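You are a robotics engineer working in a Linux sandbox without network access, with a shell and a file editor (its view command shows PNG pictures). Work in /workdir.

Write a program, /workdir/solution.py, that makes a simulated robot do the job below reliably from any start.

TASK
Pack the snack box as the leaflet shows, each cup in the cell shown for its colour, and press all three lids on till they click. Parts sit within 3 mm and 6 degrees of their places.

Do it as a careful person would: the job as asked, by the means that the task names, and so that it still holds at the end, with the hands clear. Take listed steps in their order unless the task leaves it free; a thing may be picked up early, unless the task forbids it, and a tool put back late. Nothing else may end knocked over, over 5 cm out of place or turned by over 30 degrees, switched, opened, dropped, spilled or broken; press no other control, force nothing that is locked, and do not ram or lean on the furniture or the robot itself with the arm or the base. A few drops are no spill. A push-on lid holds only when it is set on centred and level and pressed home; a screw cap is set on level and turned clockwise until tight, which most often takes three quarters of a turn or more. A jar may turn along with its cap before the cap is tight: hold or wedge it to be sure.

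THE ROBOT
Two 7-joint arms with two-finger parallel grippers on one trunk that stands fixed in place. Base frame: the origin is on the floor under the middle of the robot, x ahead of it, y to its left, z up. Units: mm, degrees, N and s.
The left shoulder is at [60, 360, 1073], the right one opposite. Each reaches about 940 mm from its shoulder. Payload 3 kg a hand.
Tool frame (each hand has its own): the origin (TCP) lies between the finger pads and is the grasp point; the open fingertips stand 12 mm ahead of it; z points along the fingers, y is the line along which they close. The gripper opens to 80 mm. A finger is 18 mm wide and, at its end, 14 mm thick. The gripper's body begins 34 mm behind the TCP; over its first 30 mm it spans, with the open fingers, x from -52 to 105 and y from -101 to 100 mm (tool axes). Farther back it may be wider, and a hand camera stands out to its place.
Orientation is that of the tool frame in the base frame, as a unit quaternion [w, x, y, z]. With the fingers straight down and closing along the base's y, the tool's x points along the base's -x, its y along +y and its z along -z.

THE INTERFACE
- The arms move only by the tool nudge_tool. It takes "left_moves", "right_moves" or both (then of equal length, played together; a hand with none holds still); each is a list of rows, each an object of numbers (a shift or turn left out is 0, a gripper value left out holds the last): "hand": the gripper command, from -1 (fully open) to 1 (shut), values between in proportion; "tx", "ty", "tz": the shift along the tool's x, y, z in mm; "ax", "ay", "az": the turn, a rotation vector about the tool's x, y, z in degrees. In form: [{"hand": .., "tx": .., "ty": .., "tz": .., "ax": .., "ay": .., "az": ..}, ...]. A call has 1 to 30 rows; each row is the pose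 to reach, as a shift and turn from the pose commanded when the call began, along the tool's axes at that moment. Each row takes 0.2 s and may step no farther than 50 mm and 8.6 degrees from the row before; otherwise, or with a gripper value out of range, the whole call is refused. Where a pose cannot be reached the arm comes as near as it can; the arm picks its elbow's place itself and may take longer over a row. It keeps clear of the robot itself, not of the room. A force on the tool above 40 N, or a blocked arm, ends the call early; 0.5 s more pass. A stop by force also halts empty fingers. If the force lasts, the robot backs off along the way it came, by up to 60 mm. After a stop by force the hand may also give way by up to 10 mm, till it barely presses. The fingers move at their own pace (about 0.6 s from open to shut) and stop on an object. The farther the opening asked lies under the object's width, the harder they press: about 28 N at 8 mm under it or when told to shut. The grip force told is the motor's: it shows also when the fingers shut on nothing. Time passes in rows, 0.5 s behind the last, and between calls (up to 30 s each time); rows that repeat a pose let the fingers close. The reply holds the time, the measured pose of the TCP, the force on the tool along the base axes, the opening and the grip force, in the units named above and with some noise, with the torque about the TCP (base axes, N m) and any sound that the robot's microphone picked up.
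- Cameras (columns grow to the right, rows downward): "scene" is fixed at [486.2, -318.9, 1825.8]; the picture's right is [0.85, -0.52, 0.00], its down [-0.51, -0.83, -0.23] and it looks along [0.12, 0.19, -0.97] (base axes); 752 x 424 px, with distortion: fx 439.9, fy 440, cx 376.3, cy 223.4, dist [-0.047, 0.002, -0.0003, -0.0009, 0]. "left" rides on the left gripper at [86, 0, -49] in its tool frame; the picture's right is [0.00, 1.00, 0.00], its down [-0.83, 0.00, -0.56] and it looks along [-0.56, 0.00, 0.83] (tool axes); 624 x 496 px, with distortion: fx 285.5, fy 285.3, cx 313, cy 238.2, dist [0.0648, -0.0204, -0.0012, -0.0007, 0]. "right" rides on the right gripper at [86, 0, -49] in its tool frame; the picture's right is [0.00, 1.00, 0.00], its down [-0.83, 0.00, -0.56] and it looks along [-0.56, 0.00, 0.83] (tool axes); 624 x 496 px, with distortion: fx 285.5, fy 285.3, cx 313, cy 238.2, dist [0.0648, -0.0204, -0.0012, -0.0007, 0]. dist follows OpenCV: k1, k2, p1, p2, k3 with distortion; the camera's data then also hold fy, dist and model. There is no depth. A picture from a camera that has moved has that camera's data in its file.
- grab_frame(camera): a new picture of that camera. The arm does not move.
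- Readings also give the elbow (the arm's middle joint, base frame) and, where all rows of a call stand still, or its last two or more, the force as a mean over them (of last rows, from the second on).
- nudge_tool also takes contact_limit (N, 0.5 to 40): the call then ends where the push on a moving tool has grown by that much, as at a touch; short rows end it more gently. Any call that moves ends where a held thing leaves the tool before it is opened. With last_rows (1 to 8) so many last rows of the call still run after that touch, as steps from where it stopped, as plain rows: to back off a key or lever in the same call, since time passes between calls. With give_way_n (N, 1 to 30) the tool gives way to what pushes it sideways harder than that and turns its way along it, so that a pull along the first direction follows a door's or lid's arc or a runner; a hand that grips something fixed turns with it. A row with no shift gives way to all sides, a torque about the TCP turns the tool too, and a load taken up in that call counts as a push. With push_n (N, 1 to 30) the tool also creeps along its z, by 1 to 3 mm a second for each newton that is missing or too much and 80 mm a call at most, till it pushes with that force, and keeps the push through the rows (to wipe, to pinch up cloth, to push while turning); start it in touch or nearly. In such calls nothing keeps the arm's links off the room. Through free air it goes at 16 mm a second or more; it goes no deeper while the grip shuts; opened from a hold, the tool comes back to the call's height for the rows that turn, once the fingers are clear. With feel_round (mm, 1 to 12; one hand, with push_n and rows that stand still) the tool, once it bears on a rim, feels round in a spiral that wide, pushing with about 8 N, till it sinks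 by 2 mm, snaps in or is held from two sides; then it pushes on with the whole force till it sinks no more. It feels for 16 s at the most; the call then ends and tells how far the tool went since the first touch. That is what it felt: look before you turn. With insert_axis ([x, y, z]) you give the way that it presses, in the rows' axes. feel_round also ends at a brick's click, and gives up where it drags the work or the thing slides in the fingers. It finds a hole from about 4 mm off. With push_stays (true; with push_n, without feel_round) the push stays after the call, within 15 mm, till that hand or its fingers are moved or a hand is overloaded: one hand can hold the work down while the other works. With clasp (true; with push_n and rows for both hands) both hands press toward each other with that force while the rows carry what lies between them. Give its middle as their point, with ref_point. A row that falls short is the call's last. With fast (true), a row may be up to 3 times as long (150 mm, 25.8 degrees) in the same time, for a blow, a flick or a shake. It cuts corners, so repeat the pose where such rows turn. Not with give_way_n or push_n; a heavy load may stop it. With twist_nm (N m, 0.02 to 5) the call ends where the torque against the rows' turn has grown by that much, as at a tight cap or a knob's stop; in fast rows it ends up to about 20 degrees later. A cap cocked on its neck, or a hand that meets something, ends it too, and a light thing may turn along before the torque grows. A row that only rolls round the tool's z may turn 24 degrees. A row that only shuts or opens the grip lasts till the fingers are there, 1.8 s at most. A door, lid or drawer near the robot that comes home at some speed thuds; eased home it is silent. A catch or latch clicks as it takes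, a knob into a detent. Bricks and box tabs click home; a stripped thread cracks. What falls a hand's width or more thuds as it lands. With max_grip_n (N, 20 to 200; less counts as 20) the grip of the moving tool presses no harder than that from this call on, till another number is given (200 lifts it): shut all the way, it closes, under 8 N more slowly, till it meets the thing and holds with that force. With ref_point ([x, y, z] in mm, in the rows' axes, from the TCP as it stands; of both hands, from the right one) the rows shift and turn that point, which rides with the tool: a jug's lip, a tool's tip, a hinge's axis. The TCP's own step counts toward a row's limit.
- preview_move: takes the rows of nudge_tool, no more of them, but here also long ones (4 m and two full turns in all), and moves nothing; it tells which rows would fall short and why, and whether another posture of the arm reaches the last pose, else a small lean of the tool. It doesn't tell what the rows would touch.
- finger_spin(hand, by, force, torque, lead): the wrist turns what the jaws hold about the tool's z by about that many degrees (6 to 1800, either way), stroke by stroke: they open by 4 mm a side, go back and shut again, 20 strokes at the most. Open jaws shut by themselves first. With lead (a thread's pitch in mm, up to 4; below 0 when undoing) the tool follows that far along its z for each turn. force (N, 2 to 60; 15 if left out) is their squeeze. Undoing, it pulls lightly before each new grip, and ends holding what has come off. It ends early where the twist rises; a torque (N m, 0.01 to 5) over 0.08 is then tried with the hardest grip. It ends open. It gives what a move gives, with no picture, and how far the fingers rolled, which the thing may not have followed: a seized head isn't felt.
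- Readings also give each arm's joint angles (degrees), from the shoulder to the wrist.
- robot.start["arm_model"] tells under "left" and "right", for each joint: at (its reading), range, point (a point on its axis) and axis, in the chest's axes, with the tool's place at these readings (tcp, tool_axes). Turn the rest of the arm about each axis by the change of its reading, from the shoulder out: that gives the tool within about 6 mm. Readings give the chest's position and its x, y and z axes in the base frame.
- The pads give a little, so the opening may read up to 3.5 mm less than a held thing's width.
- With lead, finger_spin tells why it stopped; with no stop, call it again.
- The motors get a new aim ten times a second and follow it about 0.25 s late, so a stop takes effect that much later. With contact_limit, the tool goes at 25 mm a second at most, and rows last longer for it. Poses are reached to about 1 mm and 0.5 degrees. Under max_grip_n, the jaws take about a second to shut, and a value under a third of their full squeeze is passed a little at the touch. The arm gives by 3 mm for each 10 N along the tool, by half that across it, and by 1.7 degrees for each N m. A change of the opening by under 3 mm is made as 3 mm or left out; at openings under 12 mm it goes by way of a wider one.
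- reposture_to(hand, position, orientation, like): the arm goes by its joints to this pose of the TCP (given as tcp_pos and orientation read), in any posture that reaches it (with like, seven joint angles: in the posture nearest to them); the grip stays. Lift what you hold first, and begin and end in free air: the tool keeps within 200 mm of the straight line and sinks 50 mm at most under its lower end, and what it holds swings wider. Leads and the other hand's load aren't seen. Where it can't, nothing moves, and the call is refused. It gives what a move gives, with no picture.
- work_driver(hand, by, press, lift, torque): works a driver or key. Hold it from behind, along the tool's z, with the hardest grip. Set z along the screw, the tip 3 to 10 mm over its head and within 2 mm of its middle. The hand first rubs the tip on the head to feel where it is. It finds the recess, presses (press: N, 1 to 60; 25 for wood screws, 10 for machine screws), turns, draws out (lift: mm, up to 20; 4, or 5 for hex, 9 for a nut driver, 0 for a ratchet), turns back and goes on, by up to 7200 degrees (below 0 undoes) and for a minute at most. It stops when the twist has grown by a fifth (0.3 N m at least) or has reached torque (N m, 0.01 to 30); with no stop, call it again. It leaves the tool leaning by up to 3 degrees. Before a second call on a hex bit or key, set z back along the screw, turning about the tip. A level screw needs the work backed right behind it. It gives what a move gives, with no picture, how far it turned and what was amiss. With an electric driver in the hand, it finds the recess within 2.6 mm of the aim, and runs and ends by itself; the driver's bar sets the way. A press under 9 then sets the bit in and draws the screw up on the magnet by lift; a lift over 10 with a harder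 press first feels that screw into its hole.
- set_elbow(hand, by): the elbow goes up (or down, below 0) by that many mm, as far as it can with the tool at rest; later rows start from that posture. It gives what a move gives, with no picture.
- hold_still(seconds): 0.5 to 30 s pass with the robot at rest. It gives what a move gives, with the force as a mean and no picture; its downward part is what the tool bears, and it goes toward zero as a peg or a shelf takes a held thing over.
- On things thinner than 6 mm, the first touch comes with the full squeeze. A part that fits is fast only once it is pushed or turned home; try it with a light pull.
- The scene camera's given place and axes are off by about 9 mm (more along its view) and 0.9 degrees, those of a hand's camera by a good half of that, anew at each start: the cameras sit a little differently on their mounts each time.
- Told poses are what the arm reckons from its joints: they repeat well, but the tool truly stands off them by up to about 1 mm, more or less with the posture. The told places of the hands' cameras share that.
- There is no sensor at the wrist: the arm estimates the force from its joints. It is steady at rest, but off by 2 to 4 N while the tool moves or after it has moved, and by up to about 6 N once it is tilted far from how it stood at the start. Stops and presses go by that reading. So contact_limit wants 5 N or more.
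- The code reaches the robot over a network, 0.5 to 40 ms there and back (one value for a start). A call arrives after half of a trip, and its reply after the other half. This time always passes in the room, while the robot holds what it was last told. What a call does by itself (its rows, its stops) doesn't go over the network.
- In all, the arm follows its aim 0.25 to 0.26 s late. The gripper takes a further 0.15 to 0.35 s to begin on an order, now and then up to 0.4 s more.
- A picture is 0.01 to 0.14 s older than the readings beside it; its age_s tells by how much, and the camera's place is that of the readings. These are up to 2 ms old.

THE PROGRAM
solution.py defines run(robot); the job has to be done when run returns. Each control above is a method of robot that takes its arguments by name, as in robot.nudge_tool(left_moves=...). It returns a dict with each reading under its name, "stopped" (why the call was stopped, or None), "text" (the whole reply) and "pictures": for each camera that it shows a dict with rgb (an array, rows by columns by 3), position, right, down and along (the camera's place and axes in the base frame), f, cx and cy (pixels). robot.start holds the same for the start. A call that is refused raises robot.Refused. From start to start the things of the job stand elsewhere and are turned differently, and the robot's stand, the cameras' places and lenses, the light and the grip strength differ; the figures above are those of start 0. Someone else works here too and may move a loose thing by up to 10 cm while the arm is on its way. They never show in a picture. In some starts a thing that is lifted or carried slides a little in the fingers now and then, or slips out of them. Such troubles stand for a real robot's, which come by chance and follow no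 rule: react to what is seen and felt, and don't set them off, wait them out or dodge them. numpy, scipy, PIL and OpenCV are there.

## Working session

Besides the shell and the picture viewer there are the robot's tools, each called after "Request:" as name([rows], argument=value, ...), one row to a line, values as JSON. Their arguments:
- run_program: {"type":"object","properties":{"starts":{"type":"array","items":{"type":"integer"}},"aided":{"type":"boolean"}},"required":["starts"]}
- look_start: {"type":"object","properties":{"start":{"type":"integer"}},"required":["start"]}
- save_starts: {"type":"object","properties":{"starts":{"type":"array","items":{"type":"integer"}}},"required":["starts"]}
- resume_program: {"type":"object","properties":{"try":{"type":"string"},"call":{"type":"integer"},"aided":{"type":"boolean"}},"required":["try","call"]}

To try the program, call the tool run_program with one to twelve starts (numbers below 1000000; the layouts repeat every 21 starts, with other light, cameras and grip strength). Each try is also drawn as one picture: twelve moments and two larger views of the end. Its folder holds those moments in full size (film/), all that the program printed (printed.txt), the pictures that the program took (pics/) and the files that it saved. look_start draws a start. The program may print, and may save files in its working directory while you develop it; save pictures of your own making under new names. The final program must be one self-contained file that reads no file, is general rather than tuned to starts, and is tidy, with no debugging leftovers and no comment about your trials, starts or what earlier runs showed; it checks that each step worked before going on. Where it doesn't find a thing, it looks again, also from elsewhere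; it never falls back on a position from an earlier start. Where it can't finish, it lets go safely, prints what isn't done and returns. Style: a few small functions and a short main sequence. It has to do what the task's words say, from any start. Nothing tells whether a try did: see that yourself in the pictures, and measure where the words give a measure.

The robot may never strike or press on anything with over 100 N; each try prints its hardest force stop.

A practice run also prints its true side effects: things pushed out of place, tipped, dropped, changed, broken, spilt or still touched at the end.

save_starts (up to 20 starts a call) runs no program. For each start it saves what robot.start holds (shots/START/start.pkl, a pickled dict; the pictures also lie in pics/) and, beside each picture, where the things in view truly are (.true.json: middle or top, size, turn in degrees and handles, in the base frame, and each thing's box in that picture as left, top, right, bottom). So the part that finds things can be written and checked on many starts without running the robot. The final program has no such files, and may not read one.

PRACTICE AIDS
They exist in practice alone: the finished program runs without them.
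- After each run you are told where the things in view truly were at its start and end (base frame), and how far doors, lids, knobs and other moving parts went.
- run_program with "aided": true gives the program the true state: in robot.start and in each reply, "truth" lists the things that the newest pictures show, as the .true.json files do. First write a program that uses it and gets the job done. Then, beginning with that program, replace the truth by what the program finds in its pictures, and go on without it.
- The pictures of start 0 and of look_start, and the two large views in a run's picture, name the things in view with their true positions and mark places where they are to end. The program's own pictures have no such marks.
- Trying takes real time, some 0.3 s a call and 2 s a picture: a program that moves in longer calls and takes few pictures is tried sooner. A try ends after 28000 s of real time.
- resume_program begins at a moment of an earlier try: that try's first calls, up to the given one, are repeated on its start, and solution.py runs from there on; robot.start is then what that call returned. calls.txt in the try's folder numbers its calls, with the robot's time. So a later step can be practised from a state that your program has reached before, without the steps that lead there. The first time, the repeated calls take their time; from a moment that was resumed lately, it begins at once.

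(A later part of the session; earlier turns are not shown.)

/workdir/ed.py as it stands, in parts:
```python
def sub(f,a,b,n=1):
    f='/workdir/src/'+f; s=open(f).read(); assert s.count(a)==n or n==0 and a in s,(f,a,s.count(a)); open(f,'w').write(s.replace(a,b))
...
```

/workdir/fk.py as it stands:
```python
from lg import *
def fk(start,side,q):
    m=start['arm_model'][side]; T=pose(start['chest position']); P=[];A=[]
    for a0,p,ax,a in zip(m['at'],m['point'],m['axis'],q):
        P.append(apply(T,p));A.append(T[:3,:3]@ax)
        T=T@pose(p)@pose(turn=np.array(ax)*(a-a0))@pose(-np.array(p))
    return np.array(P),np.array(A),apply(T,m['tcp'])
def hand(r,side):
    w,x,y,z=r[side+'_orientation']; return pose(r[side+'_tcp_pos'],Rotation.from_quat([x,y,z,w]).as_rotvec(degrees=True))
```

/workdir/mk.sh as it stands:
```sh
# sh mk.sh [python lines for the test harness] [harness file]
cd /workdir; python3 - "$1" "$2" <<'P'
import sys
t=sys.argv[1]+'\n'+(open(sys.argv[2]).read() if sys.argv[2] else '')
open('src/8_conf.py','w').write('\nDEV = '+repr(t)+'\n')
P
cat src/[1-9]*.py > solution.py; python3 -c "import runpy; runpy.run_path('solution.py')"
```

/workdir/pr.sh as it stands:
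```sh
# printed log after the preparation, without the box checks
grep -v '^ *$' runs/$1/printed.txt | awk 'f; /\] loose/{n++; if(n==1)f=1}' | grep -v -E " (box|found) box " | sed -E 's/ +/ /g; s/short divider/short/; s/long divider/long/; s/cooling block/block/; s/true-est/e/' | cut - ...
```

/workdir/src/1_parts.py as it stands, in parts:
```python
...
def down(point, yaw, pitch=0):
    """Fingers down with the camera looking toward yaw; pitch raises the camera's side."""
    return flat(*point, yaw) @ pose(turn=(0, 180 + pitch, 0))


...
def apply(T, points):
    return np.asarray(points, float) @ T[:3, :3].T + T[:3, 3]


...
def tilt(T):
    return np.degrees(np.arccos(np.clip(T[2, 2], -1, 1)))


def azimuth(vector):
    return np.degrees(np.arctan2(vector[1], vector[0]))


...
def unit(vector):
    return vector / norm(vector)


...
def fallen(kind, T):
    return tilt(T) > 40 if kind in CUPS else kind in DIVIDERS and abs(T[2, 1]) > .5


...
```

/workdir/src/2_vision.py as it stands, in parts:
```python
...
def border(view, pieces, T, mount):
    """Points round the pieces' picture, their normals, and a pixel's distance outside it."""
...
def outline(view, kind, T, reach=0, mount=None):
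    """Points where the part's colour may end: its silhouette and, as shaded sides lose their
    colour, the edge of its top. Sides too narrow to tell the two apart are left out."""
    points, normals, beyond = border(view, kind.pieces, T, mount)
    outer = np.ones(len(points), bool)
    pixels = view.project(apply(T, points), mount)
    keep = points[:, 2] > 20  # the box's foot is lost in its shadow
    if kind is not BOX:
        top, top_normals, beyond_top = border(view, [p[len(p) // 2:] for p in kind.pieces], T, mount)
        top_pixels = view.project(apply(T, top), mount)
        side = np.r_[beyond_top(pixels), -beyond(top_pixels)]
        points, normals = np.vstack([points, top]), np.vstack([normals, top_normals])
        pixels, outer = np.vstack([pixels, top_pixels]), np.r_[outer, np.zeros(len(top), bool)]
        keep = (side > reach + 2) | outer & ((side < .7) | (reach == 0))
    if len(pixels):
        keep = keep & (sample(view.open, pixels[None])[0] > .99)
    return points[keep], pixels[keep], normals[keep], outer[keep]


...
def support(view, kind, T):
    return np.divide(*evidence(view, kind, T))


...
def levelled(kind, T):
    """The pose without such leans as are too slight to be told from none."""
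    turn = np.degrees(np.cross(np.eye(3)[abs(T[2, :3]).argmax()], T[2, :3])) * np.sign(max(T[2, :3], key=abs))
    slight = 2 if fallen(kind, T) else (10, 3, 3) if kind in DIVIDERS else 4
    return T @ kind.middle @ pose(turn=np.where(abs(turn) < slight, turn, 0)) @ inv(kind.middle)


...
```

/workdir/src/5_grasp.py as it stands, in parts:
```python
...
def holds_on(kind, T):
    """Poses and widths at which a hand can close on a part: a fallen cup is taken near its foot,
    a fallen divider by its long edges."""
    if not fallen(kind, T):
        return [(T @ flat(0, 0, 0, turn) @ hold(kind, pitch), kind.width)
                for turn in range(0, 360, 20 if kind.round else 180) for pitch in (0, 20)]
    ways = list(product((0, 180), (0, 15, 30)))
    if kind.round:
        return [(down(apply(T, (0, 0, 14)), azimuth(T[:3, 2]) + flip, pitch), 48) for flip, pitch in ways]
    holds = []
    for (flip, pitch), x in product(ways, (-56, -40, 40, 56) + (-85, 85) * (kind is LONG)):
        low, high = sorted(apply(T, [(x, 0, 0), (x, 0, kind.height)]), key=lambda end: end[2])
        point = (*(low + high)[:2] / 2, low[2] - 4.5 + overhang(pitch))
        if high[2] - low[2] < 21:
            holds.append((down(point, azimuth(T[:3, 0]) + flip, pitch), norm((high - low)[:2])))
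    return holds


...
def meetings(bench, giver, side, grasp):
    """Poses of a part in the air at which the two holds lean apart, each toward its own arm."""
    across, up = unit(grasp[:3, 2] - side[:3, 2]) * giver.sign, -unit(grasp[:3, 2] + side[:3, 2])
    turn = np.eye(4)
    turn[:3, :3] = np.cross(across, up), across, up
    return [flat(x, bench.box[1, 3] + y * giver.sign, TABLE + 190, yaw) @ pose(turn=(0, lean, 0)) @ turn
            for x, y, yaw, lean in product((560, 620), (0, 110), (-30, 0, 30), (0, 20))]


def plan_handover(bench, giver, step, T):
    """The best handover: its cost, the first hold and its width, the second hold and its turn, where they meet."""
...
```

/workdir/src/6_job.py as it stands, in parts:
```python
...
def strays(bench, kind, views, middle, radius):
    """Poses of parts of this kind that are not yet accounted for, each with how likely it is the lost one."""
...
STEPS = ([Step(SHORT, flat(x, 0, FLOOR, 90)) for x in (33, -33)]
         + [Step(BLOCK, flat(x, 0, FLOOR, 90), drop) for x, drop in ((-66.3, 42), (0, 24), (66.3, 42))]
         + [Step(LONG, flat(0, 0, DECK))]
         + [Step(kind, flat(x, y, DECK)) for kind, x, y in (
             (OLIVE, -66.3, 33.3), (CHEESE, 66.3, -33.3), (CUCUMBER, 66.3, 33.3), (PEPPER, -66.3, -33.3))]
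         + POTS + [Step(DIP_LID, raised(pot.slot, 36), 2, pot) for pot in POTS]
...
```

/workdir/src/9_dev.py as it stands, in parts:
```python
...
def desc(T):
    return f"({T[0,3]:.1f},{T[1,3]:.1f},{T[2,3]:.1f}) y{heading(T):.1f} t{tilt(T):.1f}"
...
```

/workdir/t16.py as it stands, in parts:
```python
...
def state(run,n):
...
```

View /workdir/tmp/a.jpg

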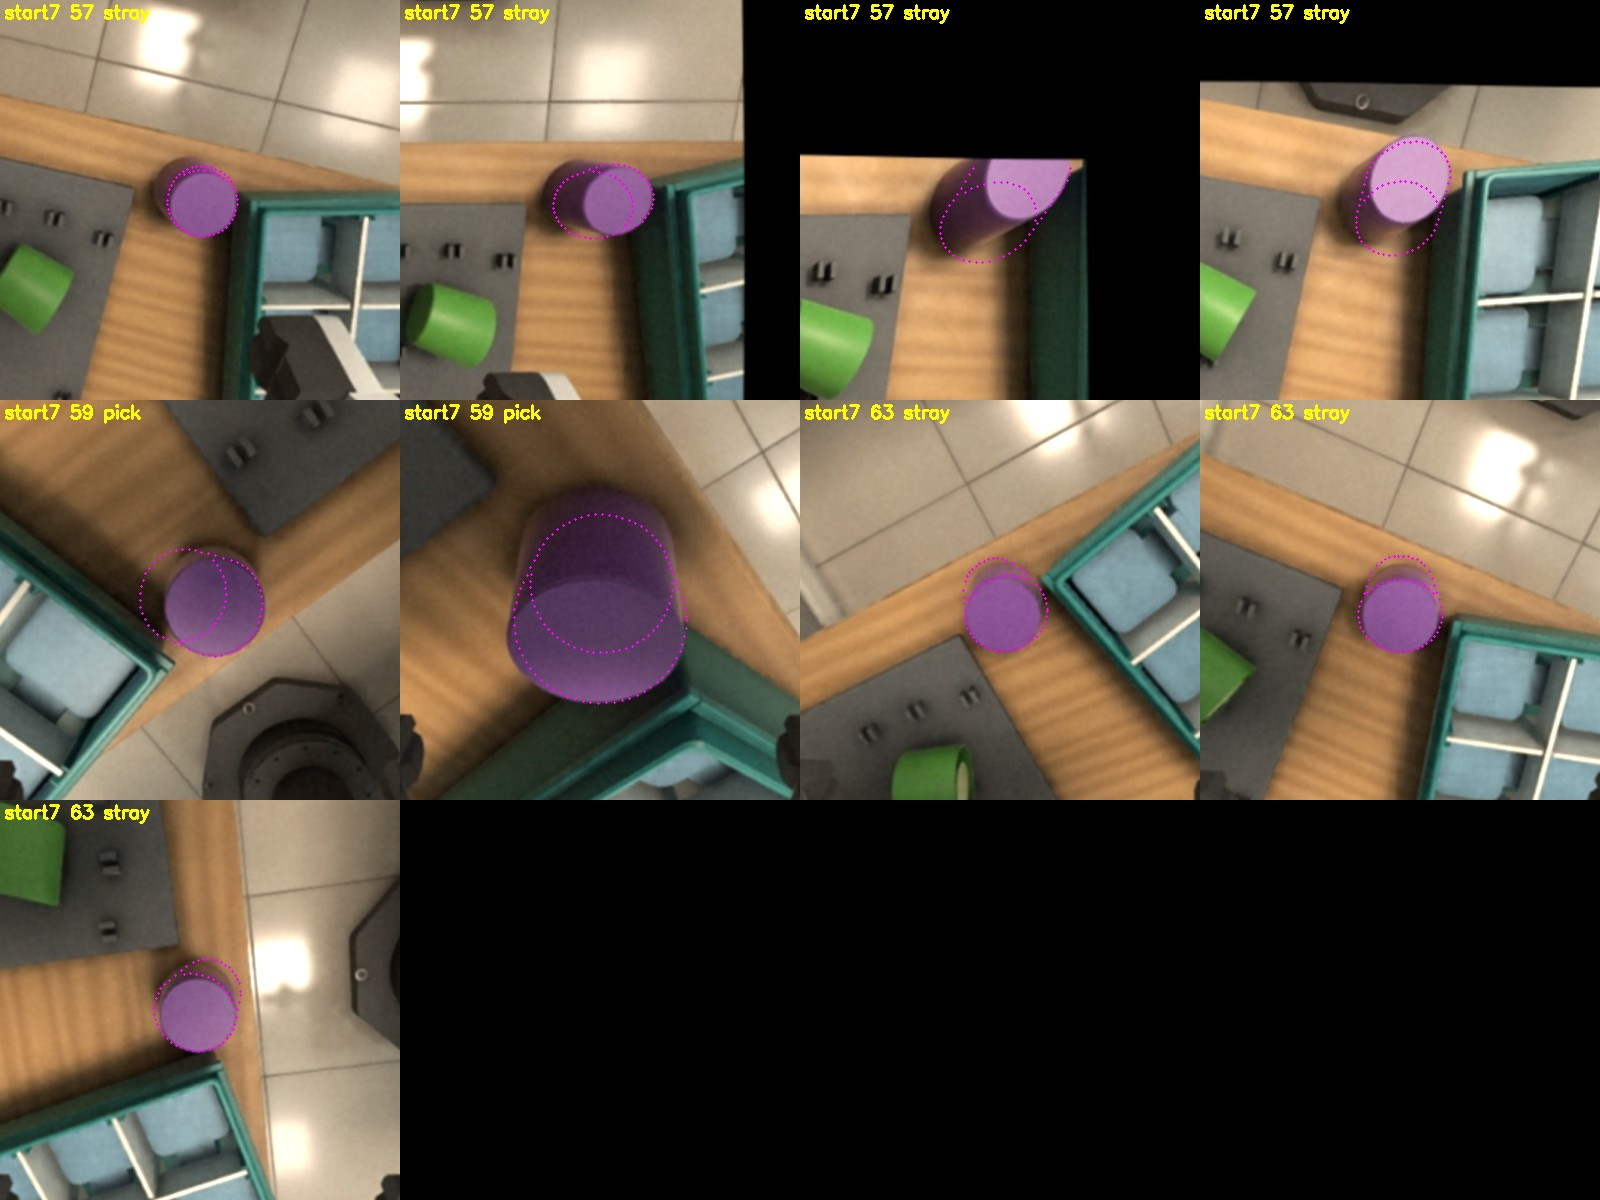

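```bash
cd /workdir; cat t19.py; cat t16.py; cat lg.py; cat ed.py
```

```text
# offline: rerun the search on logged search views
from t16 import *
for a in sys.argv[1:]:
    run,n=a.split(':'); n=int(n); b,kind,T,views=state(run,n); import t16; N=t16.NOTES
    s=N[n-1]; b.last_seen=s[2][:3,3]+(0,0,70); b.left.far=max(P[0,3] for _,P in b.loose)+60
    th=[t for v in N[n][3] for t in truth(v[0]) if t['name'].endswith(kind.name)]
    # the other things: everything in the truth that stands in the rack or the box
    b.loose=[]; b.packed=[]
    first={(t['name'],tuple(t['centre'])) for t in (t16.start['truth']['things'] if isinstance(t16.start['truth'],dict) else t16.start['truth'])}
    for t in {(t['name'],tuple(np.round(t['centre']))):t for v in N[n][3] for t in truth(v[0])}.values():
        k=[k for k in KINDS.values() if t['name'].endswith(k.name) and k is not BOX]
        if k and (k[0] is not kind or t['tilt']==0 and (any(norm(np.subtract(c,t['centre']))<4 for _,c in first) or norm(t['centre'][:2]-b.box[:2,3])<40)):
            b.loose.append((k[0],flat(*t['centre'][:2],t['foot_top_z'][0],t['yaw'])))
    offl.note=lambda *a:0; t=time.time()
    f=sorted(strays(b,kind,views,s[2][:3,3],250),key=lambda a:-a[0])
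    print(a,[(t['centre'],t['tilt']) for t in {tuple(t['centre']):t for t in th}.values()],round(time.time()-t),'s')
    seen=[]
    for sc,P,_ in f:
        if len(seen)<3 and all(norm(centre(kind,P)-c)>6 for c in seen): seen.append(centre(kind,P)); print('    ',round(sc,2),centre(kind,P),round(tilt(P)))
# offline: plan handover and drag for logged stray poses
from fk import *
np.set_printoptions(precision=1)
def note(*a): print('  ',*a)
import offl; offl.note=note
def state(run,n):
    global start,LOG,NOTES
    start,LOG,NOTES=load(run); what,name,T,vs=NOTES[n]; kind=KINDS[name]; views=[mkview(*v) for v in vs]
    class R: pass
    R.start=start; b=Bench(R); b.box=[x[2] for x in NOTES[:n] if x[1]=='box'][-1]
    seen={}
    for i in range(vs[0][0]+1):
        for t in truth(i) if 'truth' in LOG[i][2] else []: pass
    th=[t for i in range(max(0,vs[0][0]-6),vs[0][0]+1) for t in truth(i)]
    for t in th:
        k=[k for k in KINDS.values() if t['name'].endswith(k.name) and k is not BOX]
        if not k or t['tilt']>20: continue
        P=flat(*t['centre'][:2],t['foot_top_z'][0],t['yaw']+90*(k[0] is BLOCK))
        if not any(norm(P[:2,3]-Q[:2,3])<8 and kk is k[0] for kk,Q in b.loose) and norm(centre(k[0],P)-centre(kind,T))>8: b.loose.append((k[0],P))
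    return b,kind,T,views
if __name__=='__main__':
  for a in sys.argv[1:]:
    run,n=a.split(':'); b,kind,T,views=state(run,int(n)); arm=b.left if T[1,3]>b.box[1,3] else b.right
    step=[s for s in STEPS if s.kind is kind][-1]; t=time.time()
    print(a,kind.name,desc(T),'difficulty',round(difficulty(b,arm,kind,T,b.obstacles())))
    try: plan_handover(b,arm,step,T)
    except Lost as e: print(e)
    print('  ',round(time.time()-t,1),'s'); t=time.time()
    c,hand,shift=plan_drag(b,arm,kind,T,views[0]); print("  drag",round(c),shift,desc(hand),round(time.time()-t,1),"s")
from offl import *
import sys
def load(run):
    global start,LOG,NOTES
    start,LOG,NOTES=pickle.load(open(glob.glob(f'/workdir/runs/{run}*')[0]+'/log.pkl','rb')); return start,LOG,NOTES
KINDS={k.name:k for k in list(globals().values()) if isinstance(k,Kind)}
def pic(i): return list(LOG[i][2]['pictures'].values())[0]
def mkview(i,hand,mount,gap): return View(pic(i),FA(hand,mount,gap))
def truth(i):
    t=LOG[i][2].get('truth',[]); return t['things'] if isinstance(t,dict) else t
def sub(f,a,b,n=1):
    f='/workdir/src/'+f; s=open(f).read(); assert s.count(a)==n or n==0 and a in s,(f,a,s.count(a)); open(f,'w').write(s.replace(a,b))
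def between(f,a,b,new):
    f='/workdir/src/'+f; s=open(f).read(); i=s.index(a); j=s.index(b,i) if b else len(s); open(f,'w').write(s[:i]+new+s[j:])
```

```bash
cd /workdir; cat > tmp/e.py <<'E'
from ed import *
sub('2_vision.py','''        top, top_normals, beyond_top = border(view, [p[len(p) // 2:] for p in kind.pieces], T, mount)
''','''        rings = [piece.reshape(2, -1, 3)[int(T[2, 2] > -.7)] for piece in kind.pieces]
        top, top_normals, beyond_top = border(view, rings, T, mount)
''')
E
PYTHONPATH=. python3 tmp/e.py; sh mk.sh; cat offl.py | head -30; sh pr.sh 015_start7 | grep -E "search|stray" | head; python3 t19.py 015_start7:55 015_start7:61
```

```text
import pickle,glob,numpy as np,cv2,time
from dev import sheet
np.set_printoptions(linewidth=200,suppress=True,precision=2)
exec(''.join(open(f).read() for f in sorted(glob.glob('/workdir/src/[1-7]*.py'))))
class FA:
    def __init__(s,T,mount,opening,cal=True): s.pose,s.mount,s.opening,s.calibrated=T,mount,opening,cal
def draw(v,kind,T,im=None,col=(1,0,1),s=1):
    if im is None: im=cv2.resize(v.rgb*(.6+.4*v.open[...,None]),None,fx=s,fy=s,interpolation=cv2.INTER_CUBIC)
    for a in outline(v,kind,T)[1]: cv2.circle(im,tuple(np.round((a+.5)*s-.5).astype(int).tolist()),1 if s>1 else 0,col,-1)
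    return im
def u8(im): return (np.clip(im,0,1)*255).astype(np.uint8)
def desc(T,h=0):
    p=apply(T,[0,0,h]); return f"({p[0]:.1f},{p[1]:.1f},{p[2]-h:.1f}) y{heading(T):.1f} t{tilt(T):.1f}"
def crop(v,kind,T,reach=2,s=3,half=150,gain=1.3):
    im=cv2.resize(v.rgb*(.6+.4*v.open[...,None])*gain,None,fx=s,fy=s,interpolation=cv2.INTER_CUBIC)
    for a in outline(v,kind,T,reach)[1]: cv2.circle(im,tuple(np.round((a+.5)*s-.5).astype(int).tolist()),1,(1,0,1),-1)
    for a in match(v,kind,T,reach)[2]: cv2.circle(im,tuple(np.round((a+.5)*s-.5).astype(int).tolist()),1,(0,1,0),-1)
    u=np.clip((v.project(apply(T,[0,0,kind.height*.7]))*s).astype(int),0,[624*s,496*s])
    return u8(np.pad(im,((half,half),(half,half),(0,0)))[u[1]:u[1]+2*half,u[0]:u[0]+2*half])
[202] n38 search block (633.8,264.4,740.0) y-0.0 t0.0 sup [0.06, 0.03, 0.06] | e [ 3.2 26.6 8. ] y-97.0 t0
[202] n39 stray block (637.6,291.7,747.9) y-6.6 t0.0 sup [1.0, 1.0, 1.0] | e [-0.6 -0.7 0.1] y-97.0 t0
[271] n54 search olive cup (669.2,-215.0,740.0) y-0.0 t0.0 sup [0.0, 0.0, 0.0] | e [-90.2 64. 0. ] y-2.0 t180
[279] n55 search olive cup (684.9,-272.9,740.0) y-0.0 t0.0 sup [0.0, 0.0, 0.0, 0.0] | e [-105.9 121.9 0. ] y-2.0 t180
[288] n56 search olive cup (684.9,227.1,740.0) y-0.0 t0.0 sup [0.0, 0.0, 0.0, 0.0] | e [-105.9 -378.1 0. ] y-2.0 t180
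[288] n57 stray olive cup (575.6,-150.4,776.4) y10.5 t155.3 sup [0.94, 0.51, 0.21, 0.15] | e [-2.1 -8. 5.6] y-2.0 t180
[301] n60 search olive cup (581.1,-143.0,740.0) y-0.0 t0.0 sup [0.14, 0.23, 0.35] | e [-2.1 -8. 0. ] y-2.0 t180
[309] n61 search olive cup (684.9,-272.9,740.0) y-0.0 t0.0 sup [0.0, 0.0, 0.0, 0.0] | e [-105.9 121.9 0. ] y-2.0 t180
[318] n62 search olive cup (684.9,227.1,740.0) y-0.0 t0.0 sup [0.0, 0.0, 0.0, 0.0] | e [-105.9 -378.1 0. ] y-2.0 t180
[318] n63 stray olive cup (571.0,-154.9,731.1) y0.4 t15.3 sup [0.64, 0.7, 0.55] | e [2.8 1.3 9.7] y-2.0 t180
015_start7:55 [([579.0, -151.0, 762.0], 180)] 2 s
     0.74 [ 577.5 -150.6  760.9] 180
     0.44 [ 571.4 -142.   773.4] 146
     0.35 [ 579.8 -160.8  784.5] 45
015_start7:61 [([579.0, -151.0, 762.0], 180)] 2 s
     0.77 [ 577.6 -150.9  761.3] 180
     0.4 [ 577.6 -151.1  806.5] 0
     0.31 [ 584.3 -155.4  773. ] 71
```

```bash
cd /workdir; cat > t16b.py <<'E'
# offline: search on logged views, then plan on the result
from t16 import *
import t16
for a in sys.argv[1:]:
    run,n=a.split(':'); n=int(n); b,kind,T,views=state(run,n); b.last_seen=T[:3,3]+(0,0,70); b.left.far=b.right.far=max(P[0,3] for _,P in b.loose)+60
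    b.loose=[l for l in b.loose if l[0] is not kind]
    offl.note=lambda *a:0
    f=sorted(strays(b,kind,views,T[:3,3],250),key=lambda a:-a[0]); P=f[0][1]
    print(a,round(f[0][0],2),desc(P),[round(support(v,kind,P),2) for v in views])
    offl.note=note
    arm=b.left if P[1,3]>b.box[1,3] else b.right; step=[s for s in STEPS if s.kind is kind][-1]
    plan=plan_handover(b,arm,step,P)
    if len(plan)>1:
        c,side,w,grasp,turn,at=plan
        print('  giver z',(at@side)[:3,2],'taker z',(at@turn@grasp)[:3,2],'first',(P@side)[:3,2],(P@side)[:3,3])
E
python3 t16b.py 015_start7:54 015_start7:60
```

```text
015_start7:54 0.85 (578.5,-150.2,780.2) y5.0 t175.8 [np.float64(0.95), np.float64(0.85), np.float64(0.76)]
   handover 226.0 [216, 217, 219] [ 0.  0. 14.] [ 0.  0. 45.] [0. 0. 0.] [560. -23. 930.]
  giver z [ 0.  1. -0.] taker z [ 0. -1. -0.] first [ 0.  0. -1.] [ 577.5 -150.2  766.3]
015_start7:60 0.92 (578.4,-150.7,781.8) y1.0 t173.3 [np.float64(0.94), np.float64(0.96), np.float64(0.87)]
   handover 218.4 [208, 209, 217] [ 0.  0. 14.] [ 0.  0. 45.] [0. 0. 0.] [560. -23. 930.]
  giver z [-0.   1.  -0.1] taker z [ 0.  -1.  -0.1] first [ 0.  0. -1.] [ 580.  -150.6  767.9]
```

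```bash
cd /workdir; cat > tmp/e.py <<'E'
from ed import *
sub('5_grasp.py','''    if kind.round:
        return [(down(apply(T, (0, 0, 14)), azimuth(T[:3, 2]) + flip, pitch), 48) for flip, pitch in ways]
''','''    if kind.round and tilt(T) > 150:
        return [(down(apply(T, (0, 0, 6)), yaw, pitch), 47) for yaw in range(0, 360, 20) for pitch in (0, 15)]
    if kind.round:
        return [(down(apply(T, (0, 0, 14)), azimuth(T[:3, 2]) + flip, pitch), 48) for flip, pitch in ways]
''')
sub('5_grasp.py','''    across, up = unit(grasp[:3, 2] - side[:3, 2]) * giver.sign, -unit(grasp[:3, 2] + side[:3, 2])
''','''    across = unit(grasp[:3, 2] - side[:3, 2]) * giver.sign
    up = (side[:3, 0] + grasp[:3, 0]) / 20 - grasp[:3, 2] - side[:3, 2]
    up = unit(up - across * (across @ up))
''')
sub('2_vision.py','slight = 2 if fallen(kind, T) else','slight = 8 if T[2, 2] < -.9 else 2 if fallen(kind, T) else')
E
PYTHONPATH=. python3 tmp/e.py; sh mk.sh; python3 t16b.py 015_start7:54 015_start7:60
```

```text
015_start7:54 0.84 (578.3,-150.2,780.5) y5.1 t180.0 [np.float64(0.94), np.float64(0.85), np.float64(0.76)]
   handover 10.1 [0, 0, 0] [ 0. -0.  6.] [ 0.  0. 45.] [0. 0. 0.] [560. -23. 930.]
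  giver z [-0.  1.  0.] taker z [-0. -1.  0.] first [ 0.  0. -1.] [ 578.3 -150.2  774.5]
015_start7:60 0.89 (578.5,-150.7,782.4) y1.1 t180.0 [np.float64(0.92), np.float64(0.91), np.float64(0.9)]
   handover 9.7 [0, 0, 0] [-0.  0.  6.] [ 0.  0. 45.] [0. 0. 0.] [560. -23. 930.]
  giver z [ 0.   1.  -0.1] taker z [ 0.  -1.  -0.1] first [-0.  -0.3 -1. ] [ 578.5 -150.7  776.4]
```

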